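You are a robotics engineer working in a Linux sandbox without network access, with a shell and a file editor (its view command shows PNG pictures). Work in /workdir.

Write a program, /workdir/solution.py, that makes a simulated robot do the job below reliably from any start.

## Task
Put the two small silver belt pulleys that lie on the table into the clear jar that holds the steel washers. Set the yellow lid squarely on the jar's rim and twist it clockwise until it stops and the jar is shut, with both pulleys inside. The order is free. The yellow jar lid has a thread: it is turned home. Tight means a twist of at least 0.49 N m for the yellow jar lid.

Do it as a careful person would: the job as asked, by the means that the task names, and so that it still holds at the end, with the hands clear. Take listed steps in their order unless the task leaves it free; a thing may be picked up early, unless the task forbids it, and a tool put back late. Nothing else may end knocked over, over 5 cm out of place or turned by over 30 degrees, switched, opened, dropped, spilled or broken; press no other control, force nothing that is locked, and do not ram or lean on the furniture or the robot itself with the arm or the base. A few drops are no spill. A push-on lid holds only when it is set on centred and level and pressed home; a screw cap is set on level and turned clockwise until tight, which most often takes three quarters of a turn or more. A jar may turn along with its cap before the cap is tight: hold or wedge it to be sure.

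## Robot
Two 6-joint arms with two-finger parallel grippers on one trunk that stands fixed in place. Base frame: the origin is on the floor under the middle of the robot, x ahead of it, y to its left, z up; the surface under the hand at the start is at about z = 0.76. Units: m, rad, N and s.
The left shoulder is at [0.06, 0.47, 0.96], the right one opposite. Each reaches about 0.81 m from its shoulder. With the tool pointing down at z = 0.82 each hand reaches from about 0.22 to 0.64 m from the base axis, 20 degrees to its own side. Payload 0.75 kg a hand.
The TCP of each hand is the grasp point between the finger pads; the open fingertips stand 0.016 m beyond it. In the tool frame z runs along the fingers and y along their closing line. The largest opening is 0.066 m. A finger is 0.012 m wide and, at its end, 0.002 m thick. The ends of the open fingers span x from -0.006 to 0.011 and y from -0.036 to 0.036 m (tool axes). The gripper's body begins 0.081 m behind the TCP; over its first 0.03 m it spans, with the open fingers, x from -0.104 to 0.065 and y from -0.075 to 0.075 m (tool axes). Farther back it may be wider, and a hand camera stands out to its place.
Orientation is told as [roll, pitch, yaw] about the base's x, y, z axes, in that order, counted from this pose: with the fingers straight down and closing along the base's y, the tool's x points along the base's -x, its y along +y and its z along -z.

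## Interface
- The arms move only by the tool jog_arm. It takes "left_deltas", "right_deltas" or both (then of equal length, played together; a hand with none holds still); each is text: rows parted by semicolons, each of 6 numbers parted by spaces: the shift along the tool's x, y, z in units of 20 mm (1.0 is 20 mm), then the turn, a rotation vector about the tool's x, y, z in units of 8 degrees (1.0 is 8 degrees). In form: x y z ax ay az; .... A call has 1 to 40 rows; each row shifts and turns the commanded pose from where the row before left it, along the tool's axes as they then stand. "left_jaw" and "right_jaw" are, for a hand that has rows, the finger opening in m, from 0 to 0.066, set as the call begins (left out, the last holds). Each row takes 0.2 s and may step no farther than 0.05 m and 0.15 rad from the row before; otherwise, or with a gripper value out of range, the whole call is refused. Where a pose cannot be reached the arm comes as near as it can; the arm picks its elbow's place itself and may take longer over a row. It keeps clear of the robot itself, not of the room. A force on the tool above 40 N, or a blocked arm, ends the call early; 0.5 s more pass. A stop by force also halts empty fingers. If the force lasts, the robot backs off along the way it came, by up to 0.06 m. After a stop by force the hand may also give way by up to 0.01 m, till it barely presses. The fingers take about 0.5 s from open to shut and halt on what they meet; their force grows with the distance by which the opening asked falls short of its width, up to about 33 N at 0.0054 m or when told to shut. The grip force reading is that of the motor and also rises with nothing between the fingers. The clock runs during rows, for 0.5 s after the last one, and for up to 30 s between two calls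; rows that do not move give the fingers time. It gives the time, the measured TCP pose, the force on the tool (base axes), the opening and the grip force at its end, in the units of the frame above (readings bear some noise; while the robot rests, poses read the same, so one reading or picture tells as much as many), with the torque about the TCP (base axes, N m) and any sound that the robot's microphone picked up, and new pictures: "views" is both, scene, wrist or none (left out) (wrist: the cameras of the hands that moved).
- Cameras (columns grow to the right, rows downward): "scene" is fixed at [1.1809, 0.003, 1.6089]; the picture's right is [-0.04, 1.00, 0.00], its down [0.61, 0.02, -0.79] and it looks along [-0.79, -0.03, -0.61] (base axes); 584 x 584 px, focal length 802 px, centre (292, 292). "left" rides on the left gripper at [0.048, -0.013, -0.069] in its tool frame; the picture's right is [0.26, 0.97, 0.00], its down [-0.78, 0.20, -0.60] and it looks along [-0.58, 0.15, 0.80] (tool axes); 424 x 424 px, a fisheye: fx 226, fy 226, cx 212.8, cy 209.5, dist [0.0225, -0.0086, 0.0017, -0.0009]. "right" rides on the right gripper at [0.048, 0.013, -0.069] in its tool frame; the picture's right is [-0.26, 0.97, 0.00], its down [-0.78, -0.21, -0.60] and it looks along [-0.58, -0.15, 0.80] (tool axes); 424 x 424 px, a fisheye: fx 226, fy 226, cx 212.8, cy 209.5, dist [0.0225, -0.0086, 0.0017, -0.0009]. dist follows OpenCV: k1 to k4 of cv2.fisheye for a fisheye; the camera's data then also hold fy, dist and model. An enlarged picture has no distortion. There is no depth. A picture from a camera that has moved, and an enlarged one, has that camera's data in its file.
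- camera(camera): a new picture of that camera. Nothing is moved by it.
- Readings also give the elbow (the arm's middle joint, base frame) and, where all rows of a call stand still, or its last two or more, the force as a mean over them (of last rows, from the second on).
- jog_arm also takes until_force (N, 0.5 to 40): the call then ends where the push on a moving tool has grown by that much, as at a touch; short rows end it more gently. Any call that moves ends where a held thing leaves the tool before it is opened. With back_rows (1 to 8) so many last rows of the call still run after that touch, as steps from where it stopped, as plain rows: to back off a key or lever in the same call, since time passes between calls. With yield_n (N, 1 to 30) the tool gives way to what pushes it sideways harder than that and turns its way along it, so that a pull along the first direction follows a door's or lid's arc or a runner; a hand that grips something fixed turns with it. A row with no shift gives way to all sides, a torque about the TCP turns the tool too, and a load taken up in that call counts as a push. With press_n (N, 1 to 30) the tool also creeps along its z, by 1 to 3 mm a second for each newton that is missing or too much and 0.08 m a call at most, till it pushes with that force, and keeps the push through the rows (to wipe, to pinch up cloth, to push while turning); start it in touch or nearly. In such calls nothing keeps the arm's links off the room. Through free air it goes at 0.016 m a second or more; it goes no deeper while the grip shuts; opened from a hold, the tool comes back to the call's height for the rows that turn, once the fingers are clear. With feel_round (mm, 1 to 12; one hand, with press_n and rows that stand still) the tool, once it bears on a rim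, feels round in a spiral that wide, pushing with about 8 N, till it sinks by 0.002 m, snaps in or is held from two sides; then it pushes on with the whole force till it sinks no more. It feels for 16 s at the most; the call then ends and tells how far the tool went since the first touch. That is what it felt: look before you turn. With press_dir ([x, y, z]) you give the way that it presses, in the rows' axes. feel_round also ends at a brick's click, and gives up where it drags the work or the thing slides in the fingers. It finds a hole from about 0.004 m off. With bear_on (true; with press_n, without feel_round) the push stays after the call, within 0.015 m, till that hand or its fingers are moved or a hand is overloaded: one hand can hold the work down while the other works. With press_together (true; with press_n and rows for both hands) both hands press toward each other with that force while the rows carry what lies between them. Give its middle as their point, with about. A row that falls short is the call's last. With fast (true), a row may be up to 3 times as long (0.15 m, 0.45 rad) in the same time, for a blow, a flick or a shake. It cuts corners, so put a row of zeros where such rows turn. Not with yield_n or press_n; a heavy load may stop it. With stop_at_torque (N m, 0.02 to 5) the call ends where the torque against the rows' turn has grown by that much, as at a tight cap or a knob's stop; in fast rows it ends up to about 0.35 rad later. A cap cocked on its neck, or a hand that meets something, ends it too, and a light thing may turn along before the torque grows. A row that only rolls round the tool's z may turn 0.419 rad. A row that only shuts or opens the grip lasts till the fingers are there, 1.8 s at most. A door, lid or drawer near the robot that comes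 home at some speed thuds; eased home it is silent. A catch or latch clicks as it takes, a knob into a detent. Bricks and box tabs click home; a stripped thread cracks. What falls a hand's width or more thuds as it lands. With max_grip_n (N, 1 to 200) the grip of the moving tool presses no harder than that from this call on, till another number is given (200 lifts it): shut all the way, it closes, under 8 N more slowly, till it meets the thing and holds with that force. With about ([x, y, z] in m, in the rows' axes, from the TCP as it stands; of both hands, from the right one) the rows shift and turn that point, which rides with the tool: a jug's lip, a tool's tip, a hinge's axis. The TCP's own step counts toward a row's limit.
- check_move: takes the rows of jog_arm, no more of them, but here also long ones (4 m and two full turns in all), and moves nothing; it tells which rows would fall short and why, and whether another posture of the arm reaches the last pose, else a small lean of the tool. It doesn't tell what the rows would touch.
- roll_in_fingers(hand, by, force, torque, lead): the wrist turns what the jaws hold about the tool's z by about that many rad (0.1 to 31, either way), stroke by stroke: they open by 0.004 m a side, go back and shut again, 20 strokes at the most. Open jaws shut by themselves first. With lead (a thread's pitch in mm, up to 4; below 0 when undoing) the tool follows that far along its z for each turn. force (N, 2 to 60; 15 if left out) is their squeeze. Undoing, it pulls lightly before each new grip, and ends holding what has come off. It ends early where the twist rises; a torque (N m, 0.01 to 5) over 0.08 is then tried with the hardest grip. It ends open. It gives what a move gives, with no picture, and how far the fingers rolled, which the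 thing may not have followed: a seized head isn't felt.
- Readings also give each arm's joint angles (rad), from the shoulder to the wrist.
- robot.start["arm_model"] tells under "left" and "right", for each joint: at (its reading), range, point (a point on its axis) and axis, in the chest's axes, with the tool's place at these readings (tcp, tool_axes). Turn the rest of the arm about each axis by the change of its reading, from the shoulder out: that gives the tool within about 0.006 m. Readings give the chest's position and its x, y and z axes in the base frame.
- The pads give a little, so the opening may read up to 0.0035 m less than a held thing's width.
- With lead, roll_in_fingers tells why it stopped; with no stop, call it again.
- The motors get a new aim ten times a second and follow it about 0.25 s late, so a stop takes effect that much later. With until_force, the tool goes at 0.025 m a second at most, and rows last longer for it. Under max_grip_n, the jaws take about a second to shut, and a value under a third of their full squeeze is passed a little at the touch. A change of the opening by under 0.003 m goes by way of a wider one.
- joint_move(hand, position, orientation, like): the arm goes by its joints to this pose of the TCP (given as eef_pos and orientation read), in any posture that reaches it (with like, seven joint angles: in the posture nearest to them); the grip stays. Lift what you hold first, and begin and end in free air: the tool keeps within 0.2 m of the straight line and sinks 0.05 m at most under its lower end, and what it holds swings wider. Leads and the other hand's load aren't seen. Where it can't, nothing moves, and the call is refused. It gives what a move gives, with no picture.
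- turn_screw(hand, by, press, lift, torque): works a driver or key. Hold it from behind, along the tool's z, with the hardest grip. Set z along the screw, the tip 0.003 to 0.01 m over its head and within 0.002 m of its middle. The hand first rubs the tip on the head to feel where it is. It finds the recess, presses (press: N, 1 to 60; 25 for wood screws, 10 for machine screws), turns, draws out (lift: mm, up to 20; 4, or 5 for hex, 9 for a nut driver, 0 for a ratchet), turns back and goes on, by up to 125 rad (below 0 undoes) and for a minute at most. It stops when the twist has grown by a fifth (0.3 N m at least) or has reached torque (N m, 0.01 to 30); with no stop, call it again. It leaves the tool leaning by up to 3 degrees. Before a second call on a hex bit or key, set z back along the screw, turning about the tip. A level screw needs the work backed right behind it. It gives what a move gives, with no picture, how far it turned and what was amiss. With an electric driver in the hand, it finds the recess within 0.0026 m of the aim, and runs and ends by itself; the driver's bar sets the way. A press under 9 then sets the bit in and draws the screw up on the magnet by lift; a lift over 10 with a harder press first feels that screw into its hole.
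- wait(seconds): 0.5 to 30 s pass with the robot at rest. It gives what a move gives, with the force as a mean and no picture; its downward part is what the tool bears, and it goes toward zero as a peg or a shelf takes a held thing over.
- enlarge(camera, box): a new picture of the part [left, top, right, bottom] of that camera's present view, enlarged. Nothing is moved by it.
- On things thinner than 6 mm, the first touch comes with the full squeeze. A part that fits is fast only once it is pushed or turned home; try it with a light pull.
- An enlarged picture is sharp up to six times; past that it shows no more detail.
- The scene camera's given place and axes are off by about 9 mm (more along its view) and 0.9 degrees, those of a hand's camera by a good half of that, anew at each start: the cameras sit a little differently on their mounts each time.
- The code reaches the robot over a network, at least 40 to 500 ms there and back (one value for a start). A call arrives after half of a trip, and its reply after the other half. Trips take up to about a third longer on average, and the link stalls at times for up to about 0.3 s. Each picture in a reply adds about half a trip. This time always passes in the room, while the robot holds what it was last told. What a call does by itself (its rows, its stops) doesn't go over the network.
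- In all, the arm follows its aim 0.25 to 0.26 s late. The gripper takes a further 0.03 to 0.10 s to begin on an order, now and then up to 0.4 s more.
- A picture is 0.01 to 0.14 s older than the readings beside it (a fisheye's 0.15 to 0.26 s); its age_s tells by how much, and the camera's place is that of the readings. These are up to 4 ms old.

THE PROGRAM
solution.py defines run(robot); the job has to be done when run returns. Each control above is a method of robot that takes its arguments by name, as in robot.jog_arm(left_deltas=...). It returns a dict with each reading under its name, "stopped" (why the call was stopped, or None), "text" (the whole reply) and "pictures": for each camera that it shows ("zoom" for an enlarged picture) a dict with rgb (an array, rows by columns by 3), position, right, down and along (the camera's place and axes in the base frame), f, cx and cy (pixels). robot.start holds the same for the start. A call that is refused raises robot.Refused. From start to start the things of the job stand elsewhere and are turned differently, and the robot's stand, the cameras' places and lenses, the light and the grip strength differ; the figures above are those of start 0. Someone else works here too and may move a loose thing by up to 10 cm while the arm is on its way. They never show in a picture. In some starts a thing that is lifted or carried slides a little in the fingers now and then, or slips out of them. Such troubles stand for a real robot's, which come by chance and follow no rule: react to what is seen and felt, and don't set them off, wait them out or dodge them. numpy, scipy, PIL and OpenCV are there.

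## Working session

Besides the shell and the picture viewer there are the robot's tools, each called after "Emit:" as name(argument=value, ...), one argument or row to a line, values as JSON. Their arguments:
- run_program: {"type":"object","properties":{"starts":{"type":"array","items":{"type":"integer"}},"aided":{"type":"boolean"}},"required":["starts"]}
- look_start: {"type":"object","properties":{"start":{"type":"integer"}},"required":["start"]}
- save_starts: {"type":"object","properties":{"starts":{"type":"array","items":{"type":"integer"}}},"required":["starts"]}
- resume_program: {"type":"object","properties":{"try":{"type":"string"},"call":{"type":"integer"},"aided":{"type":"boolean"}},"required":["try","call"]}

Start 0 reads:
time: 0.0
left_eef_pos: [0.2841, 0.0598, 1.099]
left_orientation: [0.01, 0.007, 0.0]
left_wrist_force: [0.8, -0.3, 1.0]
left_wrist_torque: [0.01, -0.02, 0.03]
left_opening: 0.0659
left_gripper_force: 0.0
left_joint angles: [1.07, 0.456, 0.0, 0.791, 0.002, 1.908, 1.07]
left_elbow: [0.1484, 0.3057, 1.2021]
right_eef_pos: [0.3075, -0.1751, 1.0638]
right_orientation: [-0.007, 0.007, 0.002]
right_wrist_force: [0.0, -0.4, -1.8]
right_wrist_torque: [0.04, -0.01, -0.01]
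right_opening: 0.066
right_gripper_force: 0.0
right_joint angles: [0.873, 0.094, 0.0, 1.443, 0.002, 1.616, 0.869]
right_elbow: [0.1143, -0.4003, 1.2528]
chest position: [-0.0001, 0.0003, 0.9598]
chest axes: [[1.0, 0.0, 0.0], [0.0, 1.0, 0.0], [0.0, 0.0, 1.0]]
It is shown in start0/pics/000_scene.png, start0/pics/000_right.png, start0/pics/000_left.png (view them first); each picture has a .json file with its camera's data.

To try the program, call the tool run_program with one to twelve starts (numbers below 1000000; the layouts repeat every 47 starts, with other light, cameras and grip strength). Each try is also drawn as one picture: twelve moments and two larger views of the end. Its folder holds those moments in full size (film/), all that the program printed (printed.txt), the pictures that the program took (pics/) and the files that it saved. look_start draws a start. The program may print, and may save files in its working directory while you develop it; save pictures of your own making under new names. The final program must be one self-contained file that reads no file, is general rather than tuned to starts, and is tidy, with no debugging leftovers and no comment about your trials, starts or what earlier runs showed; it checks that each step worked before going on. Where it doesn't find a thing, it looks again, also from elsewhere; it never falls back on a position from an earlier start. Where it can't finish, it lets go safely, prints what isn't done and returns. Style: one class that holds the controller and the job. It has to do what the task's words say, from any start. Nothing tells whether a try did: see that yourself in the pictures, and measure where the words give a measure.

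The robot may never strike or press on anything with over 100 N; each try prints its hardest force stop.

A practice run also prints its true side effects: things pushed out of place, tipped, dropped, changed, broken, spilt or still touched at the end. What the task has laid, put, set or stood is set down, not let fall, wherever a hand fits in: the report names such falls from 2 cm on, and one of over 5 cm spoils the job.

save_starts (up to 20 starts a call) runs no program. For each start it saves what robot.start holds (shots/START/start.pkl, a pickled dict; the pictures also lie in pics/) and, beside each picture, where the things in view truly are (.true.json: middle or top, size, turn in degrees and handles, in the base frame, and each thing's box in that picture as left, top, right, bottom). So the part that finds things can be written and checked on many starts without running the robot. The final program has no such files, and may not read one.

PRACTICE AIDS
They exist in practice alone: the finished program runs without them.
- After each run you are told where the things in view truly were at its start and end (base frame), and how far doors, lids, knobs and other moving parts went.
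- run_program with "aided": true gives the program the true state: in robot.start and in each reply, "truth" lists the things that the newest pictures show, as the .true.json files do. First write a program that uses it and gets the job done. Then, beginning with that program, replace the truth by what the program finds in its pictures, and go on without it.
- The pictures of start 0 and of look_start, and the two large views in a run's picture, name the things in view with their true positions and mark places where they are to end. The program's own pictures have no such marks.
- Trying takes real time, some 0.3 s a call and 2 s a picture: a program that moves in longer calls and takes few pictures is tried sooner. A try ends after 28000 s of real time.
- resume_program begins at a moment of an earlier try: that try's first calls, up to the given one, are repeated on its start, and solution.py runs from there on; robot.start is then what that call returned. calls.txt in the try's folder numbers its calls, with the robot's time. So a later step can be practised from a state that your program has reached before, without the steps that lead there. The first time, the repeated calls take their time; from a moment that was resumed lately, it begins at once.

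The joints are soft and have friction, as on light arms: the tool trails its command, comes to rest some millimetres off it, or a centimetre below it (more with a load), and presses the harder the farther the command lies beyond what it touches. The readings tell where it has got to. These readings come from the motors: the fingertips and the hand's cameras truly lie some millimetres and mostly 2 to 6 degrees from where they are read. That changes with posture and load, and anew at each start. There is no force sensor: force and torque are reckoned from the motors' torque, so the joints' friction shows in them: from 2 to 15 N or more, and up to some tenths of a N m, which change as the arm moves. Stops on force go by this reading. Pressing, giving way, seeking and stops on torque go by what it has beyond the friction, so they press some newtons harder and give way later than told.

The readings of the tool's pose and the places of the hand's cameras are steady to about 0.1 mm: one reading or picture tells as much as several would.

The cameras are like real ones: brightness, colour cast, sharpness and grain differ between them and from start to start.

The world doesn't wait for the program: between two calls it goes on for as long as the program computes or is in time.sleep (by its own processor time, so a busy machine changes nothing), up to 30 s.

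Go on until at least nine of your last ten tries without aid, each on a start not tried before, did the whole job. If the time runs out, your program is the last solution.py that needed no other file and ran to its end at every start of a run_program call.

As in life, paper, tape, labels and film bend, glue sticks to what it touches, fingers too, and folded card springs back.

```bash
cd /workdir; ls -laR . | head -50; cat start0/pics/*.json; nproc; free -g; python3 -c "import cv2, numpy, scipy; print(cv2.__version__, numpy.__version__, scipy.__version__)"; pip list 2>/dev/null
```

```text
.:
total 16
drwxr-xr-x  4 agent agent 4096 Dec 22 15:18 .
drwxr-xr-x 22 root  root  4096 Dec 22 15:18 ..
drwxr-xr-x  2 agent agent 4096 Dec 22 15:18 pics
drwxr-xr-x  3 agent agent 4096 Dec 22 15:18 start0

./pics:
total 8
drwxr-xr-x 2 agent agent 4096 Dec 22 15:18 .
drwxr-xr-x 4 agent agent 4096 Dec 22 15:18 ..

./start0:
total 12
drwxr-xr-x 3 agent agent 4096 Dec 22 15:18 .
drwxr-xr-x 4 agent agent 4096 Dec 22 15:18 ..
drwxr-xr-x 2 agent agent 4096 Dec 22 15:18 pics

./start0/pics:
total 924
drwxr-xr-x 2 agent agent   4096 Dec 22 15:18 .
drwxr-xr-x 3 agent agent   4096 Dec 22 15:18 ..
-rw-r--r-- 1 agent agent    275 Jan  1  1970 000_left.json
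-rw-r--r-- 1 agent agent 220211 Jan  1  1970 000_left.png
-rw-r--r-- 1 agent agent    273 Jan  1  1970 000_right.json
-rw-r--r-- 1 agent agent 263856 Jan  1  1970 000_right.png
-rw-r--r-- 1 agent agent    195 Jan  1  1970 000_scene.json
-rw-r--r-- 1 agent agent 435667 Jan  1  1970 000_scene.png
{"position": [0.2369, 0.0467, 1.1668], "right": [-0.2552, 0.9668, 0.0123], "down": [0.7795, 0.1983, 0.5943], "along": [0.5721, 0.1612, -0.8042], "f": 226.0, "cx": 212.8, "cy": 209.5, "fy": 226.0, "dist": [0.0225, -0.0086, 0.0017, -0.0009], "model": "fisheye", "age_s": 0.229}{"position": [0.2604, -0.1633, 1.1333], "right": [0.2547, 0.967, -0.0088], "down": [0.7801, -0.2, 0.5927], "along": [0.5715, -0.1578, -0.8053], "f": 226.0, "cx": 212.8, "cy": 209.5, "fy": 226.0, "dist": [0.0225, -0.0086, 0.0017, -0.0009], "model": "fisheye", "age_s": 0.21}{"position": [1.1809, 0.003, 1.6089], "right": [-0.0403, 0.9992, 0.0], "down": [0.6066, 0.0245, -0.7946], "along": [-0.794, -0.032, -0.6071], "f": 802.3, "cx": 292.0, "cy": 292.0, "age_s": 0.065}2
               total        used        free      shared  buff/cache   available
Mem:               3           0           3           0           0           3
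Swap:              0           0           0
4.12.0 2.3.5 1.16.1
```

View /workdir/start0/pics/000_scene.png

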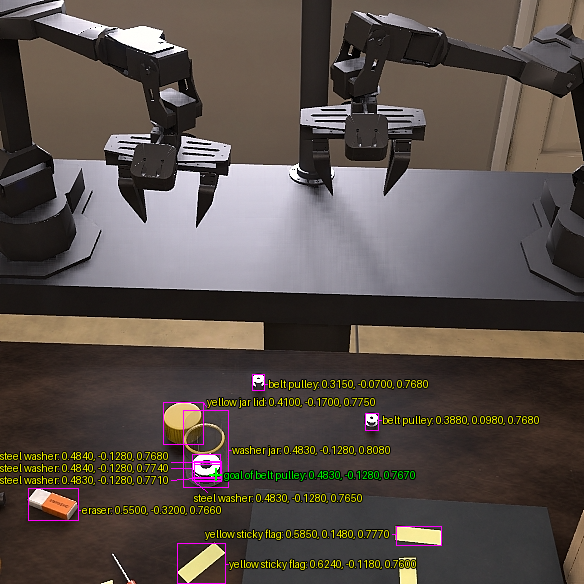

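View /workdir/start0/pics/000_right.png

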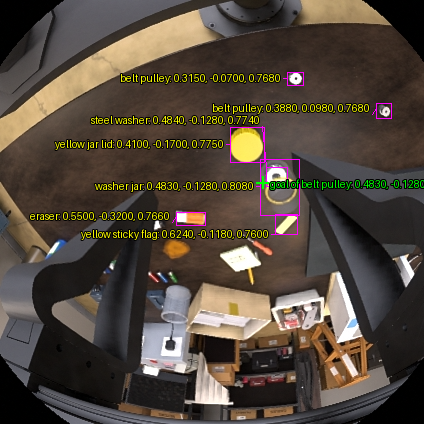

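View /workdir/start0/pics/000_left.png

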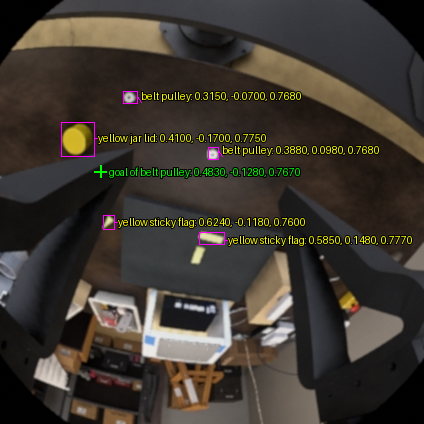

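Emit:
save_starts(
  starts=[0,1,2,3,4,5,6,7,8,9,10,11,12,13,14,15,16,17,18,19],
)

```text
shots/0: start.pkl, pics/000_scene.true.json, pics/000_right.true.json, pics/000_left.true.json
shots/1: start.pkl, pics/000_scene.true.json, pics/000_right.true.json, pics/000_left.true.json
shots/2: start.pkl, pics/000_scene.true.json, pics/000_right.true.json, pics/000_left.true.json
shots/3: start.pkl, pics/000_scene.true.json, pics/000_right.true.json, pics/000_left.true.json
shots/4: start.pkl, pics/000_scene.true.json, pics/000_right.true.json, pics/000_left.true.json
shots/5: start.pkl, pics/000_scene.true.json, pics/000_right.true.json, pics/000_left.true.json
shots/6: start.pkl, pics/000_scene.true.json, pics/000_right.true.json, pics/000_left.true.json
shots/7: start.pkl, pics/000_scene.true.json, pics/000_right.true.json, pics/000_left.true.json
shots/8: start.pkl, pics/000_scene.true.json, pics/000_right.true.json, pics/000_left.true.json
shots/9: start.pkl, pics/000_scene.true.json, pics/000_right.true.json, pics/000_left.true.json
shots/10: start.pkl, pics/000_scene.true.json, pics/000_right.true.json, pics/000_left.true.json
shots/11: start.pkl, pics/000_scene.true.json, pics/000_right.true.json, pics/000_left.true.json
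shots/12: start.pkl, pics/000_scene.true.json, pics/000_right.true.json, pics/000_left.true.json
shots/13: start.pkl, pics/000_scene.true.json, pics/000_right.true.json, pics/000_left.true.json
shots/14: start.pkl, pics/000_scene.true.json, pics/000_right.true.json, pics/000_left.true.json
shots/15: start.pkl, pics/000_scene.true.json, pics/000_right.true.json, pics/000_left.true.json
shots/16: start.pkl, pics/000_scene.true.json, pics/000_right.true.json, pics/000_left.true.json
shots/17: start.pkl, pics/000_scene.true.json, pics/000_right.true.json, pics/000_left.true.json
shots/18: start.pkl, pics/000_scene.true.json, pics/000_right.true.json, pics/000_left.true.json
shots/19: start.pkl, pics/000_scene.true.json, pics/000_right.true.json, pics/000_left.true.json
```

```bash
cd /workdir; ls -R shots/0; cat shots/0/pics/000_scene.true.json; echo; cat shots/0/pics/000_right.true.json; echo; python3 -c "
import pickle
d=pickle.load(open('shots/0/start.pkl','rb'))
for k,v in d.items():
    if k=='pictures':
        for c,p in v.items(): print(c,{a:(b if a!='rgb' else b.shape) for a,b in p.items()})
    else: print(k,repr(v))
"
```

```text
shots/0:
pics
start.pkl

shots/0/pics:
000_left.json
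000_left.png
000_left.true.json
000_right.json
000_right.png
000_right.true.json
000_scene.json
000_scene.png
000_scene.true.json
{"time_s": 0.0, "things": [{"name": "belt pulley", "centre": [0.388, 0.098, 0.768], "size": [0.018, 0.018, 0.016], "yaw": -167.0, "tilt": 0, "foot_top_z": [0.76, 0.776], "box": [365, 413, 378, 430]}, {"name": "washer jar", "centre": [0.483, -0.128, 0.808], "size": [0.058, 0.058, 0.096], "yaw": -8.0, "tilt": 0, "foot_top_z": [0.76, 0.856], "box": [183, 410, 228, 487]}, {"name": "belt pulley", "centre": [0.315, -0.07, 0.768], "size": [0.018, 0.018, 0.016], "yaw": 61.0, "tilt": 0, "foot_top_z": [0.76, 0.776], "box": [252, 374, 264, 390]}, {"name": "yellow jar lid", "centre": [0.41, -0.17, 0.775], "size": [0.053, 0.053, 0.03], "yaw": -90.0, "tilt": 0, "foot_top_z": [0.76, 0.79], "box": [163, 402, 203, 444]}, {"name": "steel washer", "centre": [0.484, -0.128, 0.774], "size": [0.038, 0.038, 0.003], "yaw": 52.0, "tilt": 0, "foot_top_z": [0.773, 0.776], "box": [192, 454, 220, 477]}, {"name": "steel washer", "centre": [0.483, -0.128, 0.771], "size": [0.038, 0.038, 0.003], "yaw": 32.0, "tilt": 0, "foot_top_z": [0.77, 0.773], "box": [194, 461, 221, 478]}, {"name": "steel washer", "centre": [0.484, -0.128, 0.768], "size": [0.038, 0.038, 0.003], "yaw": 12.0, "tilt": 0, "foot_top_z": [0.767, 0.77], "box": [192, 462, 221, 480]}, {"name": "steel washer", "centre": [0.483, -0.128, 0.765], "size": [0.038, 0.038, 0.003], "yaw": -8.0, "tilt": 0, "foot_top_z": [0.764, 0.767], "box": [194, 464, 221, 481]}, {"name": "eraser", "centre": [0.55, -0.32, 0.766], "size": [0.062, 0.022, 0.012], "yaw": -110.0, "tilt": 0, "foot_top_z": [0.76, 0.772], "box": [28, 488, 78, 520]}, {"name": "yellow sticky flag", "centre": [0.624, -0.118, 0.76], "size": [0.059, 0.021, 0.0], "yaw":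 138.0, "tilt": 0, "foot_top_z": [0.76, 0.76], "box": [177, 543, 225, 583]}, {"name": "yellow sticky flag", "centre": [0.585, 0.148, 0.777], "size": [0.056, 0.021, 0.0], "yaw": 85.0, "tilt": 0, "foot_top_z": [0.777, 0.777], "box": [396, 526, 441, 545]}]}
{"time_s": 0.0, "things": [{"name": "belt pulley", "centre": [0.388, 0.098, 0.768], "size": [0.018, 0.018, 0.016], "yaw": -167.0, "tilt": 0, "foot_top_z": [0.76, 0.776], "box": [376, 103, 391, 118]}, {"name": "washer jar", "centre": [0.483, -0.128, 0.808], "size": [0.058, 0.058, 0.096], "yaw": -8.0, "tilt": 0, "foot_top_z": [0.76, 0.856], "box": [260, 159, 299, 215]}, {"name": "belt pulley", "centre": [0.315, -0.07, 0.768], "size": [0.018, 0.018, 0.016], "yaw": 61.0, "tilt": 0, "foot_top_z": [0.76, 0.776], "box": [287, 72, 303, 85]}, {"name": "yellow jar lid", "centre": [0.41, -0.17, 0.775], "size": [0.053, 0.053, 0.03], "yaw": -90.0, "tilt": 0, "foot_top_z": [0.76, 0.79], "box": [230, 127, 264, 162]}, {"name": "steel washer", "centre": [0.484, -0.128, 0.774], "size": [0.038, 0.038, 0.003], "yaw": 52.0, "tilt": 0, "foot_top_z": [0.773, 0.776], "box": [266, 167, 287, 186]}, {"name": "steel washer", "centre": [0.483, -0.128, 0.771], "size": [0.038, 0.038, 0.003], "yaw": 32.0, "tilt": 0, "foot_top_z": [0.77, 0.773]}, {"name": "steel washer", "centre": [0.484, -0.128, 0.768], "size": [0.038, 0.038, 0.003], "yaw": 12.0, "tilt": 0, "foot_top_z": [0.767, 0.77]}, {"name": "steel washer", "centre": [0.483, -0.128, 0.765], "size": [0.038, 0.038, 0.003], "yaw": -8.0, "tilt": 0, "foot_top_z": [0.764, 0.767]}, {"name": "eraser", "centre": [0.55, -0.32, 0.766], "size": [0.062, 0.022, 0.012], "yaw": -110.0, "tilt": 0, "foot_top_z": [0.76, 0.772], "box": [176, 212, 205, 225]}, {"name": "yellow sticky flag", "centre": [0.624, -0.118, 0.76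], "size": [0.059, 0.021, 0.0], "yaw": 138.0, "tilt": 0, "foot_top_z": [0.76, 0.76], "box": [275, 214, 297, 234]}, {"name": "yellow sticky flag", "centre": [0.585, 0.148, 0.777], "size": [0.056, 0.021, 0.0], "yaw": 85.0, "tilt": 0, "foot_top_z": [0.777, 0.777]}]}
stopped None
text 'time: 0.0\nleft_eef_pos: [0.2841, 0.0598, 1.099]\nleft_orientation: [0.01, 0.007, 0.0]\nleft_wrist_force: [0.8, -0.3, 1.0]\nleft_wrist_torque: [0.01, -0.02, 0.03]\nleft_opening: 0.0659\nleft_gripper_force: 0.0\nleft_joint angles: [1.07, 0.456, 0.0, 0.791, 0.002, 1.908, 1.07]\nleft_elbow: [0.1484, 0.3057, 1.2021]\nright_eef_pos: [0.3075, -0.1751, 1.0638]\nright_orientation: [-0.007, 0.007, 0.002]\nright_wrist_force: [0.0, -0.4, -1.8]\nright_wrist_torque: [0.04, -0.01, -0.01]\nright_opening: 0.066\nright_gripper_force: 0.0\nright_joint angles: [0.873, 0.094, 0.0, 1.443, 0.002, 1.616, 0.869]\nright_elbow: [0.1143, -0.4003, 1.2528]\nchest position: [-0.0001, 0.0003, 0.9598]\nchest axes: [[1.0, 0.0, 0.0], [0.0, 1.0, 0.0], [0.0, 0.0, 1.0]]'
time 0.0
left_eef_pos [0.2841, 0.0598, 1.099]
left_orientation [0.01, 0.007, 0.0]
left_wrist_force [0.8, -0.3, 1.0]
left_wrist_torque [0.01, -0.02, 0.03]
left_opening 0.0659
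left_gripper_force 0.0
left_joint angles [1.07, 0.456, 0.0, 0.791, 0.002, 1.908, 1.07]
left_elbow [0.1484, 0.3057, 1.2021]
right_eef_pos [0.3075, -0.1751, 1.0638]
right_orientation [-0.007, 0.007, 0.002]
right_wrist_force [0.0, -0.4, -1.8]
right_wrist_torque [0.04, -0.01, -0.01]
right_opening 0.066
right_gripper_force 0.0
right_joint angles [0.873, 0.094, 0.0, 1.443, 0.002, 1.616, 0.869]
right_elbow [0.1143, -0.4003, 1.2528]
chest position [-0.0001, 0.0003, 0.9598]
chest axes [[1.0, 0.0, 0.0], [0.0, 1.0, 0.0], [0.0, 0.0, 1.0]]
scene {'position': array([1.1809, 0.003 , 1.6089]), 'right': array([-0.0403,  0.9992,  0.    ]), 'down': array([ 0.6066,  0.0245, -0.7946]), 'along': array([-0.794 , -0.032 , -0.6071]), 'f': 802.3, 'cx': 292.0, 'cy': 292.0, 'age_s': 0.065, 'rgb': (584, 584, 3)}
right {'position': array([ 0.2604, -0.1633,  1.1333]), 'right': array([ 0.2547,  0.967 , -0.0088]), 'down': array([ 0.7801, -0.2   ,  0.5927]), 'along': array([ 0.5715, -0.1578, -0.8053]), 'f': 226.0, 'cx': 212.8, 'cy': 209.5, 'fy': 226.0, 'dist': array([ 0.0225, -0.0086,  0.0017, -0.0009]), 'model': 'fisheye', 'age_s': 0.21, 'rgb': (424, 424, 3)}
left {'position': array([0.2369, 0.0467, 1.1668]), 'right': array([-0.2552,  0.9668,  0.0123]), 'down': array([0.7795, 0.1983, 0.5943]), 'along': array([ 0.5721,  0.1612, -0.8042]), 'f': 226.0, 'cx': 212.8, 'cy': 209.5, 'fy': 226.0, 'dist': array([ 0.0225, -0.0086,  0.0017, -0.0009]), 'model': 'fisheye', 'age_s': 0.229, 'rgb': (424, 424, 3)}
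arm_model {'left': {'at': [1.07058, 0.45605, 0.0, 0.79098, 0.00122, 1.90764, 1.06919], 'range': [[-3.05433, 3.05433], [-1.81514, 1.22173], [0.0, 0.0], [0.03491, 3.10669], [-3.05433, 3.05433], [-1.8326, 2.19911], [-3.05433, 3.05433]], 'point': [[0.06, 0.47, -0.0481], [0.06, 0.47, 0.0], [0.06, 0.47, 0.0], [0.149, 0.3071, 0.2431], [0.24, 0.1408, 0.3067], [0.2855, 0.0576, 0.3385], [0.2847, 0.0587, 0.2338]], 'axis': [[0.0, 0.0, -1.0], [0.8774, 0.4797, 0.0], [0.0, 0.0, 0.0], [0.8774, 0.4797, 0.0], [-0.4548, 0.8319, -0.3181], [0.8776, 0.4794, -0.0011], [0.0073, -0.0111, 0.9999]], 'slides': [False, False, False, False, False, False, False], 'tcp': [0.2841, 0.0598, 0.1388], 'tool_axes': [[-1.0, 0.0008, 0.0065], [0.0009, 0.9999, 0.0111], [-0.0065, 0.0111, -0.9999]]}, 'right': {'at': [0.87197, 0.09355, 0.0, 1.44251, 0.00122, 1.6167, 0.87005], 'range': [[-3.05433, 3.05433], [-1.81514, 1.22173], [0.0, 0.0], [0.03491, 3.10669], [-3.05433, 3.05433], [-1.8326, 2.19911], [-3.05433, 3.05433]], 'point': [[0.06, -0.47, -0.048], [0.06, -0.47, 0.0], [0.06, -0.47, 0.0], [0.1162, -0.4031, 0.2931], [0.2448, -0.2501, 0.3001], [0.3091, -0.1736, 0.3035], [0.3082, -0.1744, 0.1988]], 'axis': [[0.0, 0.0, 1.0], [-0.7656, 0.6433, 0.0], [0.0, 0.0, 0.0], [-0.7656, 0.6433, 0.0], [0.6429, 0.7651, 0.0347], [-0.7656, 0.6433, 0.0012], [-0.0081, -0.0078, -0.9999]], 'slides': [False, False, False, False, False, False, False], 'tcp': [0.3075, -0.1752, 0.1038], 'tool_axes': [[-1.0, -0.0012, 0.0073], [-0.0013, 1.0, -0.0078], [-0.0073, -0.0078, -0.9999]]}}
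```

```bash
cd /workdir; mkdir -p dev; cat > dev/mont.py <<'E'
import pickle,sys,numpy as np,cv2
def load(s): return pickle.load(open(f'/workdir/shots/{s}/start.pkl','rb'))
if __name__=='__main__':
    cam=sys.argv[1]; ss=[int(a) for a in sys.argv[3:]]
    ims=[]
    for s in ss:
        im=load(s)['pictures'][cam]['rgb'].copy()
        if cam=='scene': im=im[250:].copy()
        cv2.putText(im,str(s),(5,20),0,0.7,(0,255,0),2); ims.append(im)
    n=3 if cam=='scene' else 4
    while len(ims)%n: ims.append(ims[0]*0)
    cv2.imwrite(sys.argv[2],np.vstack([np.hstack(ims[i:i+n]) for i in range(0,len(ims),n)])[...,::-1])
E
python3 dev/mont.py scene dev/m.png 0 1 2 3 4 5 6 7 8 9 10 11
```

```text
(no output)
```

View /workdir/dev/m.png

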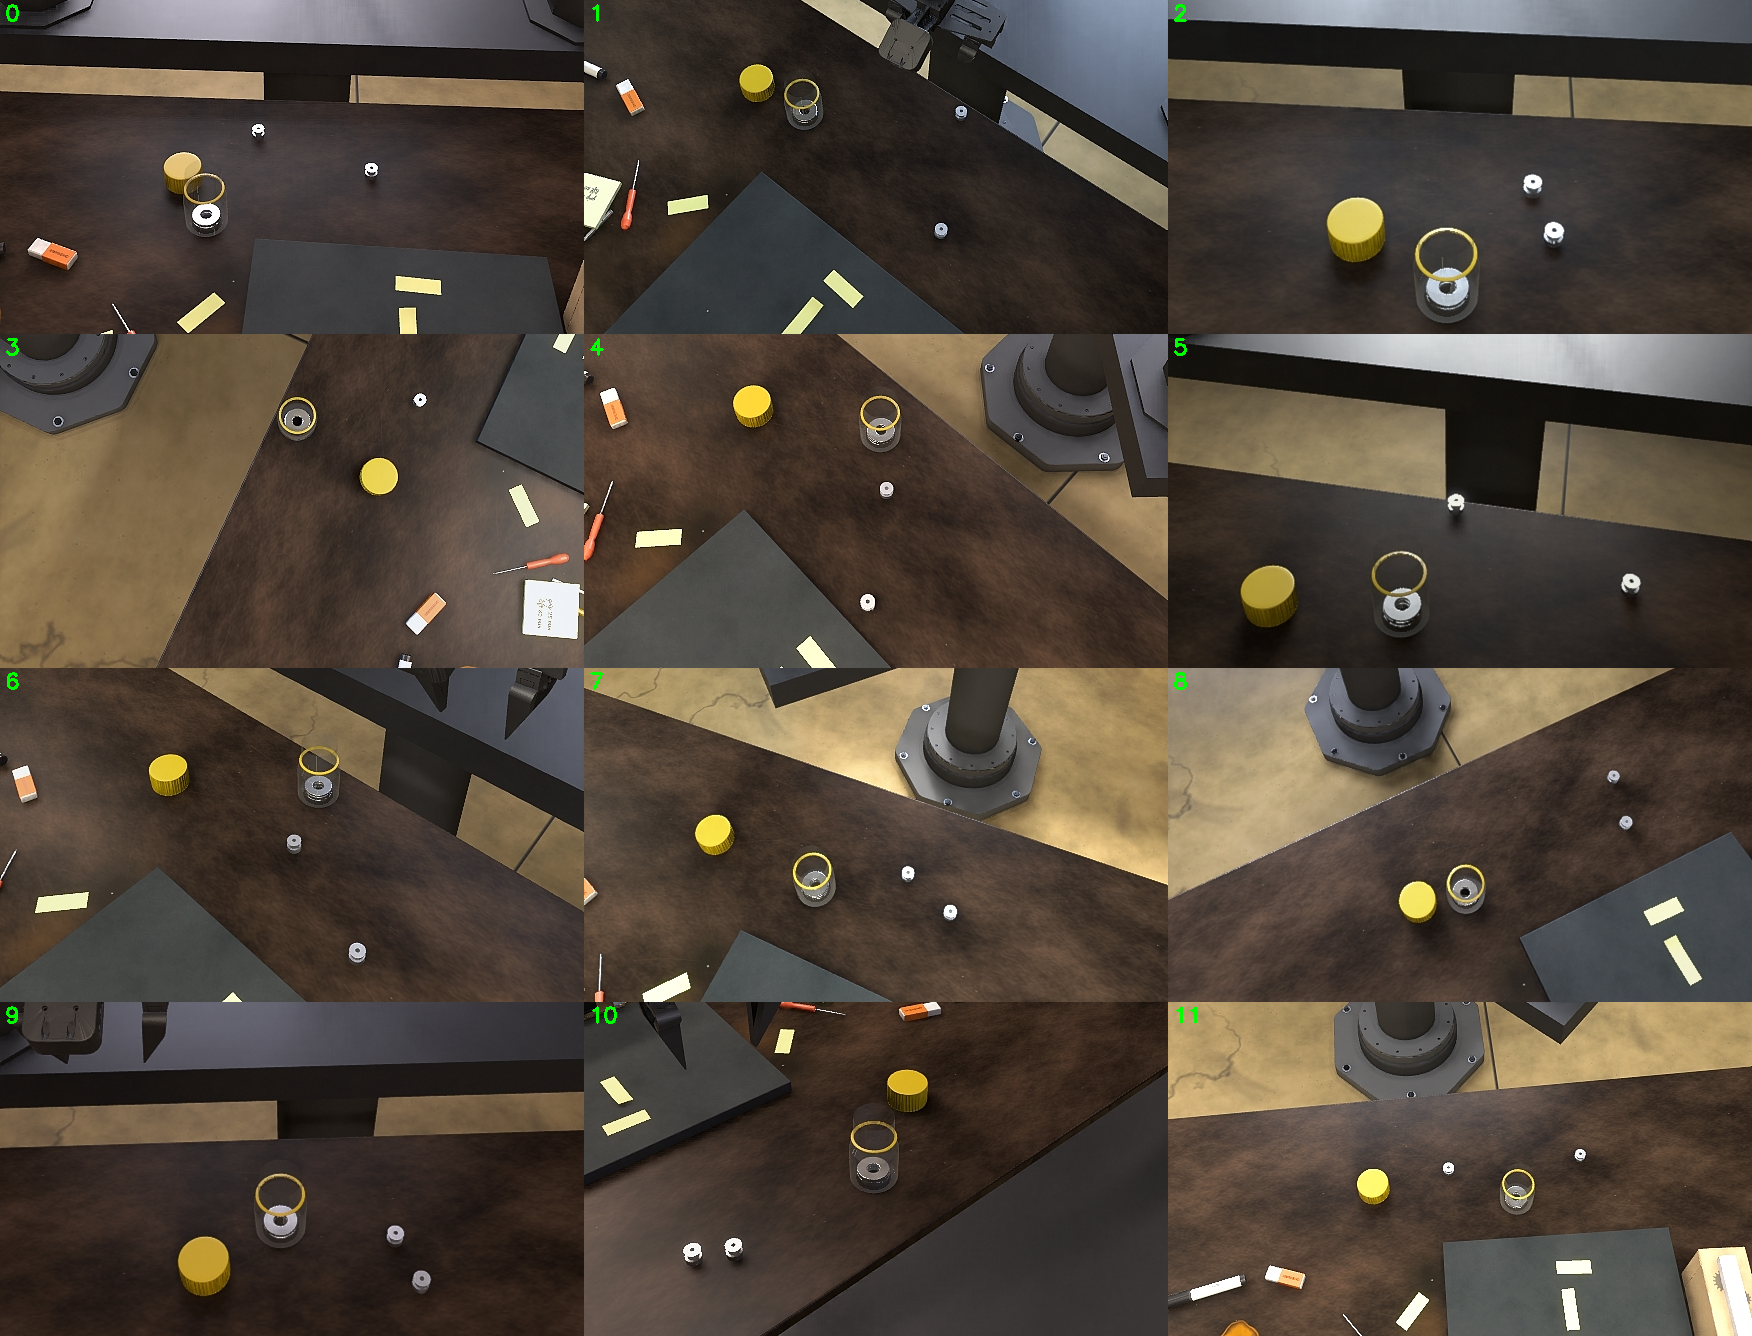

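Emit:
save_starts(
  starts=[20,21,22,23,24,25,26,27,28,29,30,31,32,33,34,35,36,37,38,39],
)

```text
shots/20: start.pkl, pics/000_scene.true.json, pics/000_right.true.json, pics/000_left.true.json
shots/21: start.pkl, pics/000_scene.true.json, pics/000_right.true.json, pics/000_left.true.json
shots/22: start.pkl, pics/000_scene.true.json, pics/000_right.true.json, pics/000_left.true.json
shots/23: start.pkl, pics/000_scene.true.json, pics/000_right.true.json, pics/000_left.true.json
shots/24: start.pkl, pics/000_scene.true.json, pics/000_right.true.json, pics/000_left.true.json
shots/25: start.pkl, pics/000_scene.true.json, pics/000_right.true.json, pics/000_left.true.json
shots/26: start.pkl, pics/000_scene.true.json, pics/000_right.true.json, pics/000_left.true.json
shots/27: start.pkl, pics/000_scene.true.json, pics/000_right.true.json, pics/000_left.true.json
shots/28: start.pkl, pics/000_scene.true.json, pics/000_right.true.json, pics/000_left.true.json
shots/29: start.pkl, pics/000_scene.true.json, pics/000_right.true.json, pics/000_left.true.json
shots/30: start.pkl, pics/000_scene.true.json, pics/000_right.true.json, pics/000_left.true.json
shots/31: start.pkl, pics/000_scene.true.json, pics/000_right.true.json, pics/000_left.true.json
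shots/32: start.pkl, pics/000_scene.true.json, pics/000_right.true.json, pics/000_left.true.json
shots/33: start.pkl, pics/000_scene.true.json, pics/000_right.true.json, pics/000_left.true.json
shots/34: start.pkl, pics/000_scene.true.json, pics/000_right.true.json, pics/000_left.true.json
shots/35: start.pkl, pics/000_scene.true.json, pics/000_right.true.json, pics/000_left.true.json
shots/36: start.pkl, pics/000_scene.true.json, pics/000_right.true.json, pics/000_left.true.json
shots/37: start.pkl, pics/000_scene.true.json, pics/000_right.true.json, pics/000_left.true.json
shots/38: start.pkl, pics/000_scene.true.json, pics/000_right.true.json, pics/000_left.true.json
shots/39: start.pkl, pics/000_scene.true.json, pics/000_right.true.json, pics/000_left.true.json
```

Emit:
save_starts(
  starts=[40,41,42,43,44,45,46,47,48,49,50,51,52,53,54,55,56,57,58,59],
)

```text
shots/40: start.pkl, pics/000_scene.true.json, pics/000_right.true.json, pics/000_left.true.json
shots/41: start.pkl, pics/000_scene.true.json, pics/000_right.true.json, pics/000_left.true.json
shots/42: start.pkl, pics/000_scene.true.json, pics/000_right.true.json, pics/000_left.true.json
shots/43: start.pkl, pics/000_scene.true.json, pics/000_right.true.json, pics/000_left.true.json
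shots/44: start.pkl, pics/000_scene.true.json, pics/000_right.true.json, pics/000_left.true.json
shots/45: start.pkl, pics/000_scene.true.json, pics/000_right.true.json, pics/000_left.true.json
shots/46: start.pkl, pics/000_scene.true.json, pics/000_right.true.json, pics/000_left.true.json
shots/47: start.pkl, pics/000_scene.true.json, pics/000_right.true.json, pics/000_left.true.json
shots/48: start.pkl, pics/000_scene.true.json, pics/000_right.true.json, pics/000_left.true.json
shots/49: start.pkl, pics/000_scene.true.json, pics/000_right.true.json, pics/000_left.true.json
shots/50: start.pkl, pics/000_scene.true.json, pics/000_right.true.json, pics/000_left.true.json
shots/51: start.pkl, pics/000_scene.true.json, pics/000_right.true.json, pics/000_left.true.json
shots/52: start.pkl, pics/000_scene.true.json, pics/000_right.true.json, pics/000_left.true.json
shots/53: start.pkl, pics/000_scene.true.json, pics/000_right.true.json, pics/000_left.true.json
shots/54: start.pkl, pics/000_scene.true.json, pics/000_right.true.json, pics/000_left.true.json
shots/55: start.pkl, pics/000_scene.true.json, pics/000_right.true.json, pics/000_left.true.json
shots/56: start.pkl, pics/000_scene.true.json, pics/000_right.true.json, pics/000_left.true.json
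shots/57: start.pkl, pics/000_scene.true.json, pics/000_right.true.json, pics/000_left.true.json
shots/58: start.pkl, pics/000_scene.true.json, pics/000_right.true.json, pics/000_left.true.json
shots/59: start.pkl, pics/000_scene.true.json, pics/000_right.true.json, pics/000_left.true.json
```

```bash
cd /workdir; cat > dev/tab.py <<'E'
import pickle,json,numpy as np,glob
from mont import load
def truth(s):
    out=[]
    for c in ('scene','right','left'):
        for t in json.load(open(f'/workdir/shots/{s}/pics/000_{c}.true.json'))['things']:
            if not any(o['name']==t['name'] and o['centre']==t['centre'] for o in out): out.append(t)
    return out
if __name__=='__main__':
  names={}
  for s in range(60):
    d=load(s); T=truth(s)
    g=lambda n:[(t['centre'],t['size'][0],t['size'][2],t['tilt']) for t in T if t['name']==n]
    print(s,'J',g('washer jar'),'L',g('yellow jar lid'),'P',[p[0] for p in g('belt pulley')],len(g('steel washer')),'cam',d['pictures']['scene']['position'].round(2),round(d['pictures']['scene']['f']))
    for t in T: names.setdefault(t['name'],[]).append(tuple(t['size']))
  for n,v in names.items(): print(n,len(v),set(v))
E
cd dev; python3 tab.py
```

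```text
0 J [([0.483, -0.128, 0.808], 0.058, 0.096, 0)] L [([0.41, -0.17, 0.775], 0.053, 0.03, 0)] P [[0.388, 0.098, 0.768], [0.315, -0.07, 0.768]] 4 cam [1.18 0.   1.61] 802
1 J [([0.402, -0.077, 0.808], 0.058, 0.096, 0)] L [([0.41, -0.17, 0.775], 0.053, 0.03, 0)] P [[0.433, 0.206, 0.768], [0.255, 0.121, 0.768]] 2 cam [0.81 0.4  1.87] 802
2 J [([0.466, 0.022, 0.808], 0.058, 0.096, 0)] L [([0.41, -0.07, 0.775], 0.053, 0.03, 0)] P [[0.341, 0.1, 0.768], [0.399, 0.12, 0.768]] 4 cam [0.86 0.06 1.4 ] 769
3 J [([0.502, 0.44, 0.808], 0.058, 0.096, 0)] L [([0.622, 0.523, 0.775], 0.053, 0.03, 0)] P [[0.431, 0.699, 0.768], [0.537, 0.624, 0.768]] 1 cam [0.66 0.38 1.96] 802
4 J [([0.511, 0.496, 0.808], 0.058, 0.096, 0)] L [] P [[0.532, 0.733, 0.768], [0.505, 0.584, 0.768]] 2 cam [0.53 0.96 1.67] 717
5 J [([0.497, -0.035, 0.808], 0.058, 0.096, 0)] L [([0.51, -0.17, 0.775], 0.053, 0.03, 0)] P [[0.426, 0.195, 0.768], [0.346, -0.006, 0.768]] 4 cam [0.93 0.09 1.38] 706
6 J [([0.34, 0.004, 0.808], 0.058, 0.096, 0)] L [([0.46, -0.17, 0.775], 0.053, 0.03, 0)] P [[0.501, 0.19, 0.768], [0.433, 0.04, 0.768]] 3 cam [0.81 0.38 1.43] 630
Traceback (most recent call last):
  File "/workdir/dev/tab.py", line 15, in <module>
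    for t in T: names.setdefault(t['name'],[]).append(tuple(t['size']))
                                                            ~^^^^^^^^
KeyError: 'size'
```

```bash
cd /workdir/dev; sed -i "s/tuple(t\['size'\])/tuple(t.get('size',[]))/" tab.py; sed -i "s/(t\['centre'\],t\['size'\]\[0\],t\['size'\]\[2\],t\['tilt'\])/(t['centre'],t['tilt'])/; s/o\['centre'\]==t\['centre'\]/o.get('centre')==t.get('centre')/" tab.py; python3 tab.py; python3 -c "
from mont import load
for s in range(0,47,3):
    d=load(s); print(s,d['left_eef_pos'],d['left_orientation'],d['right_eef_pos'],d['right_orientation'],d['chest position'],d['chest axes'][0])
"
```

```text
0 J [([0.483, -0.128, 0.808], 0)] L [([0.41, -0.17, 0.775], 0)] P [[0.388, 0.098, 0.768], [0.315, -0.07, 0.768]] 4 cam [1.18 0.   1.61] 802
1 J [([0.402, -0.077, 0.808], 0)] L [([0.41, -0.17, 0.775], 0)] P [[0.433, 0.206, 0.768], [0.255, 0.121, 0.768]] 2 cam [0.81 0.4  1.87] 802
2 J [([0.466, 0.022, 0.808], 0)] L [([0.41, -0.07, 0.775], 0)] P [[0.341, 0.1, 0.768], [0.399, 0.12, 0.768]] 4 cam [0.86 0.06 1.4 ] 769
3 J [([0.502, 0.44, 0.808], 0)] L [([0.622, 0.523, 0.775], 0)] P [[0.431, 0.699, 0.768], [0.537, 0.624, 0.768]] 1 cam [0.66 0.38 1.96] 802
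4 J [([0.511, 0.496, 0.808], 0)] L [] P [[0.532, 0.733, 0.768], [0.505, 0.584, 0.768]] 2 cam [0.53 0.96 1.67] 717
5 J [([0.497, -0.035, 0.808], 0)] L [([0.51, -0.17, 0.775], 0)] P [[0.426, 0.195, 0.768], [0.346, -0.006, 0.768]] 4 cam [0.93 0.09 1.38] 706
6 J [([0.34, 0.004, 0.808], 0)] L [([0.46, -0.17, 0.775], 0)] P [[0.501, 0.19, 0.768], [0.433, 0.04, 0.768]] 3 cam [0.81 0.38 1.43] 630
7 J [([0.519, -0.648, 0.808], 0)] L [] P [[0.557, -0.516, 0.768], [0.633, -0.486, 0.768]] 0 cam [ 0.86 -0.69  1.58] 564
8 J [([0.657, 0.515, 0.808], 0)] L [] P [[0.471, 0.725, 0.768], [0.397, 0.692, 0.768]] 0 cam [0.86 0.58 1.65] 579
9 J [([0.357, -0.087, 0.808], 0)] L [([0.41, -0.17, 0.775], 0)] P [[0.379, 0.04, 0.768], [0.434, 0.06, 0.768]] 3 cam [ 0.8  -0.09  1.48] 722
10 J [([0.327, -0.044, 0.808], 0)] L [([0.41, -0.17, 0.775], 0)] P [[0.333, 0.145, 0.768], [0.355, 0.182, 0.768]] 4 cam [-0.18  0.38  1.44] 788
11 J [([0.481, 0.725, 0.808], 0)] L [] P [[0.346, 0.765, 0.768], [0.513, 0.601, 0.768]] 0 cam [0.95 1.   2.05] 802
12 J [([0.475, -0.084, 0.808], 0)] L [([0.46, -0.17, 0.775], 0)] P [[0.541, 0.188, 0.768], [0.358, 0.172, 0.768]] 2 cam [0.59 0.46 1.55] 653
13 J [([0.395, 0.04, 0.808], 0)] L [([0.46, -0.12, 0.775], 0)] P [[0.42, 0.168, 0.768], [0.307, 0.133, 0.768]] 4 cam [0.02 0.44 1.53] 802
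14 J [([0.608, 0.4, 0.808], 0)] L [] P [[0.455, 0.709, 0.768], [0.566, 0.453, 0.768]] 1 cam [0.66 1.04 1.41] 624
15 J [([0.389, -0.082, 0.808], 0)] L [([0.41, -0.17, 0.775], 0)] P [[0.463, 0.104, 0.768], [0.378, 0.026, 0.768]] 4 cam [ 0.63 -0.56  1.34] 802
16 J [([0.38, 0.042, 0.808], 0)] L [([0.51, -0.17, 0.775], 0)] P [[0.453, 0.05, 0.768], [0.473, 0.164, 0.768]] 4 cam [0.75 0.33 1.48] 673
17 J [([0.442, -0.02, 0.808], 0)] L [([0.41, -0.17, 0.775], 0)] P [[0.469, 0.141, 0.768], [0.296, -0.068, 0.768]] 4 cam [ 0.69 -0.3   1.55] 802
18 J [([0.459, 0.009, 0.808], 0)] L [([0.41, -0.17, 0.775], 0)] P [[0.318, 0.14, 0.768], [0.396, 0.078, 0.768]] 4 cam [-0.08  0.36  1.48] 744
19 J [([0.542, 0.453, 0.808], 0)] L [] P [[0.533, 0.656, 0.768], [0.375, 0.72, 0.768]] 0 cam [0.73 0.37 1.97] 802
20 J [([0.416, -0.011, 0.808], 0)] L [([0.41, -0.17, 0.775], 0)] P [[0.453, 0.131, 0.768], [0.277, 0.095, 0.768]] 4 cam [0.77 0.34 1.4 ] 686
21 J [([0.515, 0.642, 0.808], 0)] L [] P [[0.402, 0.719, 0.768], [0.509, 0.433, 0.768]] 0 cam [0.85 1.16 1.73] 802
22 J [([0.42, -0.532, 0.808], 0)] L [] P [[0.622, -0.504, 0.768], [0.641, -0.366, 0.768]] 4 cam [ 0.78 -0.94  1.49] 750
23 J [([0.359, 0.021, 0.808], 0)] L [([0.51, -0.17, 0.775], 0)] P [[0.44, -0.035, 0.768], [0.504, 0.007, 0.768]] 4 cam [0.89 0.07 1.4 ] 661
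24 J [([0.296, 0.191, 0.808], 0)] L [] P [[0.368, 0.451, 0.768], [0.413, 0.426, 0.768]] 0 cam [1.1  0.72 1.66] 713
25 J [([0.486, 0.461, 0.808], 0)] L [] P [[0.478, 0.744, 0.768], [0.367, 0.655, 0.768]] 0 cam [0.87 1.1  1.19] 664
26 J [([0.332, 0.059, 0.808], 0)] L [([0.46, -0.12, 0.775], 0)] P [[0.467, 0.002, 0.768], [0.391, 0.081, 0.768]] 4 cam [0.6  0.53 1.36] 801
27 J [([0.52, -0.037, 0.808], 0)] L [([0.51, -0.17, 0.775], 0)] P [[0.472, 0.195, 0.768], [0.468, 0.113, 0.768]] 4 cam [ 0.86 -0.15  1.51] 790
28 J [([0.394, -0.061, 0.808], 0)] L [([0.41, -0.17, 0.775], 0)] P [[0.446, 0.202, 0.768], [0.31, 0.044, 0.768]] 4 cam [0.67 0.25 1.58] 664
29 J [([0.376, -0.082, 0.808], 0)] L [([0.41, -0.17, 0.775], 0)] P [[0.408, 0.147, 0.768], [0.322, 0.141, 0.768]] 4 cam [0.67 0.35 1.47] 668
30 J [([0.372, -0.092, 0.808], 0)] L [([0.51, -0.17, 0.775], 0)] P [[0.503, -0.036, 0.768], [0.52, 0.165, 0.768]] 4 cam [ 0.95 -0.1   1.4 ] 708
31 J [([0.425, 0.137, 0.808], 0)] L [([0.41, -0.12, 0.775], 0)] P [[0.457, -0.008, 0.768], [0.265, 0.008, 0.768]] 4 cam [ 0.82 -0.27  1.34] 703
32 J [([0.542, 0.633, 0.808], 0)] L [] P [[0.578, 0.682, 0.768], [0.32, 0.596, 0.768]] 0 cam [0.91 0.71 1.76] 802
33 J [([0.45, 0.511, 0.808], 0)] L [([0.622, 0.523, 0.775], 0)] P [[0.31, 0.731, 0.768], [0.486, 0.634, 0.768]] 4 cam [0.8  0.96 1.55] 788
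34 J [([0.456, -0.007, 0.808], 0)] L [([0.41, -0.17, 0.775], 0)] P [[0.497, 0.08, 0.768], [0.425, 0.142, 0.768]] 4 cam [0.79 0.21 1.48] 709
35 J [([0.473, -0.75, 0.808], 0)] L [] P [[0.536, -0.7, 0.768], [0.501, -0.506, 0.768]] 0 cam [ 0.69 -1.14  1.4 ] 694
36 J [([0.329, -0.007, 0.808], 0)] L [([0.41, -0.17, 0.775], 0)] P [[0.41, -0.022, 0.768], [0.314, 0.159, 0.768]] 3 cam [0.68 0.19 1.51] 748
37 J [([0.388, 0.034, 0.808], 0)] L [([0.51, -0.17, 0.775], 0)] P [[0.447, 0.197, 0.768], [0.519, 0.171, 0.768]] 2 cam [ 0.74 -0.2   1.59] 688
38 J [([0.408, 0.019, 0.808], 0)] L [([0.41, -0.12, 0.775], 0)] P [[0.345, 0.106, 0.768], [0.253, 0.079, 0.768]] 3 cam [ 0.91 -0.08  1.78] 802
39 J [([0.392, -0.026, 0.808], 0)] L [([0.51, -0.17, 0.775], 0)] P [[0.485, 0.199, 0.768], [0.449, 0.109, 0.768]] 2 cam [0.67 0.62 1.84] 802
40 J [([0.479, -0.083, 0.808], 0)] L [([0.41, -0.17, 0.775], 0)] P [[0.341, 0.098, 0.768], [0.247, -0.029, 0.768]] 3 cam [0.91 0.42 1.74] 802
41 J [([0.331, -0.077, 0.808], 0)] L [([0.46, -0.12, 0.775], 0)] P [[0.368, 0.085, 0.768], [0.457, 0.12, 0.768]] 4 cam [0.51 0.35 1.58] 710
42 J [([0.364, 0.071, 0.808], 0)] L [([0.46, -0.12, 0.775], 0)] P [[0.455, 0.045, 0.768], [0.443, 0.22, 0.768]] 4 cam [0.91 0.17 1.39] 699
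43 J [([0.365, -0.03, 0.808], 0)] L [([0.51, -0.17, 0.775], 0)] P [[0.519, 0.106, 0.768], [0.422, -0.024, 0.768]] 3 cam [ 0.88 -0.06  1.48] 672
44 J [([0.371, 0.058, 0.808], 0)] L [([0.46, -0.12, 0.775], 0)] P [[0.496, 0.168, 0.768], [0.506, 0.069, 0.768]] 4 cam [ 0.8  -0.14  1.49] 702
45 J [([0.487, 0.52, 0.808], 0)] L [] P [[0.568, 0.692, 0.768], [0.387, 0.549, 0.768]] 2 cam [1.07 0.93 1.82] 802
46 J [([0.483, -0.008, 0.808], 0)] L [([0.56, -0.12, 0.775], 0)] P [[0.426, 0.159, 0.768], [0.408, 0.205, 0.768]] 4 cam [ 0.92 -0.1   1.41] 802
47 J [([0.483, -0.128, 0.808], 0)] L [([0.41, -0.17, 0.775], 0)] P [[0.388, 0.098, 0.768], [0.315, -0.07, 0.768]] 2 cam [0.81 0.42 1.83] 802
48 J [([0.402, -0.077, 0.808], 0)] L [([0.41, -0.17, 0.775], 0)] P [[0.433, 0.206, 0.768], [0.255, 0.121, 0.768]] 4 cam [ 0.65 -0.41  1.48] 709
49 J [([0.466, 0.022, 0.808], 0)] L [([0.41, -0.07, 0.775], 0)] P [[0.341, 0.1, 0.768], [0.399, 0.12, 0.768]] 3 cam [ 0.76 -0.02  1.51] 773
50 J [([0.502, 0.44, 0.808], 0)] L [] P [[0.431, 0.699, 0.768], [0.537, 0.624, 0.768]] 2 cam [0.75 0.67 1.81] 802
51 J [([0.511, 0.496, 0.808], 0)] L [] P [[0.532, 0.733, 0.768], [0.505, 0.584, 0.768]] 0 cam [0.35 0.62 1.81] 802
52 J [([0.497, -0.035, 0.808], 0)] L [([0.51, -0.17, 0.775], 0)] P [[0.426, 0.195, 0.768], [0.346, -0.006, 0.768]] 4 cam [ 0.72 -0.42  1.41] 767
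53 J [([0.34, 0.004, 0.808], 0)] L [([0.46, -0.17, 0.775], 0)] P [[0.501, 0.19, 0.768], [0.433, 0.04, 0.768]] 4 cam [-0.16  0.47  1.4 ] 791
54 J [([0.519, -0.648, 0.808], 0)] L [] P [[0.557, -0.516, 0.768], [0.633, -0.486, 0.768]] 0 cam [ 0.71 -0.74  1.84] 802
55 J [([0.657, 0.515, 0.808], 0)] L [] P [[0.471, 0.725, 0.768], [0.397, 0.692, 0.768]] 0 cam [0.57 0.87 1.73] 802
56 J [([0.357, -0.087, 0.808], 0)] L [([0.41, -0.17, 0.775], 0)] P [[0.379, 0.04, 0.768], [0.434, 0.06, 0.768]] 4 cam [0.72 0.19 1.48] 682
57 J [([0.327, -0.044, 0.808], 0)] L [([0.41, -0.17, 0.775], 0)] P [[0.333, 0.145, 0.768], [0.355, 0.182, 0.768]] 4 cam [0.64 0.51 1.33] 664
58 J [([0.481, 0.725, 0.808], 0)] L [] P [[0.346, 0.765, 0.768], [0.513, 0.601, 0.768]] 0 cam [0.86 0.88 1.7 ] 802
59 J [([0.475, -0.084, 0.808], 0)] L [([0.46, -0.17, 0.775], 0)] P [[0.541, 0.188, 0.768], [0.358, 0.172, 0.768]] 2 cam [0.55 0.43 1.6 ] 667
belt pulley 120 {(0.018, 0.018, 0.016)}
washer jar 60 {(0.058, 0.058, 0.096)}
yellow jar lid 42 {(0.053, 0.053, 0.03)}
steel washer 157 {(0.038, 0.038, 0.003)}
eraser 23 {(0.062, 0.022, 0.012)}
yellow sticky flag 71 {(0.059, 0.021, 0.0), (0.063, 0.02, 0.004), (0.056, 0.021, 0.0)}
black board 8 {(0.378, 0.312, 0.017)}
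small screwdriver 10 {(0.014, 0.112, 0.014)}
white block 7 {()}
cardboard box lid 5 {()}
marker pen 5 {(0.135, 0.02, 0.018)}
cardboard box 1 {(0.071, 0.196, 0.113)}
flux remover bottle trigger 1 {()}
flux remover bottle 1 {(0.099, 0.052, 0.225)}
sponge 1 {()}
circuit board 2 {(0.08, 0.056, 0.014)}
sticky note pad 1 {(0.076, 0.076, 0.007)}
0 [0.2841, 0.0598, 1.099] [0.01, 0.007, 0.0] [0.3075, -0.1751, 1.0638] [-0.007, 0.007, 0.002] [-0.0001, 0.0003, 0.9598] [1.0, 0.0, 0.0]
3 [0.3574, 0.4434, 1.1182] [0.0, 0.01, -0.002] [0.3962, -0.4692, 1.0372] [0.0, 0.007, -0.001] [0.0001, -0.0001, 0.9601] [1.0, 0.0, 0.0]
6 [0.3667, 0.2015, 1.0427] [0.007, 0.007, -0.001] [0.3376, -0.1071, 1.0414] [-0.01, 0.004, 0.0] [-0.0, -0.0001, 0.9599] [1.0, 0.0, 0.0]
9 [0.2844, 0.0565, 1.0813] [0.011, 0.007, -0.002] [0.3442, -0.2369, 1.043] [-0.005, 0.009, 0.001] [0.0001, -0.0, 0.9599] [1.0, 0.0, 0.0]
12 [0.3301, 0.129, 1.0417] [0.012, 0.007, -0.002] [0.3157, -0.1598, 1.0649] [-0.007, 0.006, 0.002] [-0.0, 0.0, 0.96] [1.0, 0.0, 0.0]
15 [0.3437, 0.0877, 1.0407] [0.012, 0.009, 0.0] [0.263, -0.1225, 1.1018] [-0.01, 0.005, 0.002] [-0.0, 0.0001, 0.9602] [1.0, 0.0, 0.0]
18 [0.3643, 0.2056, 1.0422] [0.009, 0.009, 0.0] [0.272, -0.1, 1.0762] [-0.009, 0.005, 0.0] [-0.0001, -0.0001, 0.9602] [1.0, 0.0, 0.0]
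21 [0.3298, 0.3495, 1.0965] [0.005, 0.008, 0.0] [0.2893, 0.0127, 1.0392] [-0.012, 0.005, 0.004] [-0.0, -0.0001, 0.9601] [1.0, 0.0004, 0.0]
24 [0.337, 0.4805, 1.1176] [0.0, 0.009, 0.002] [0.396, -0.4705, 1.0366] [-0.002, 0.009, 0.002] [0.0001, 0.0, 0.9601] [1.0, 0.0, 0.0]
27 [0.2764, 0.0891, 1.1035] [0.007, 0.005, -0.002] [0.3132, -0.166, 1.0654] [-0.005, 0.007, 0.003] [-0.0, 0.0001, 0.9599] [1.0, -0.0002, 0.0]
30 [0.2735, 0.0974, 1.0847] [0.01, 0.005, 0.0] [0.3158, -0.1604, 1.0826] [-0.008, 0.005, 0.0] [0.0, 0.0001, 0.9601] [1.0, 0.0, 0.0]
33 [0.2886, 0.4437, 1.0709] [0.002, 0.007, -0.002] [0.396, -0.4695, 1.0372] [0.001, 0.007, -0.003] [0.0, 0.0, 0.96] [1.0, 0.0, 0.0]
36 [0.2746, 0.0945, 1.1023] [0.009, 0.007, 0.0] [0.2611, -0.1257, 1.0784] [-0.007, 0.003, 0.002] [0.0, 0.0001, 0.96] [1.0, 0.0, 0.0]
39 [0.3345, 0.1165, 1.0422] [0.009, 0.005, 0.0] [0.2721, -0.1007, 1.1035] [-0.012, 0.005, 0.0] [0.0001, 0.0001, 0.9602] [1.0, 0.0, 0.0]
42 [0.3157, 0.1613, 1.0421] [0.01, 0.007, 0.0] [0.2848, -0.0535, 1.0407] [-0.012, 0.005, 0.0] [0.0001, -0.0, 0.9602] [1.0, -0.0002, 0.0]
45 [0.2962, 0.4117, 1.0828] [0.003, 0.009, 0.0] [0.2906, 0.0091, 1.0423] [-0.005, 0.002, 0.002] [-0.0002, 0.0001, 0.96] [1.0, 0.0004, 0.0]
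```

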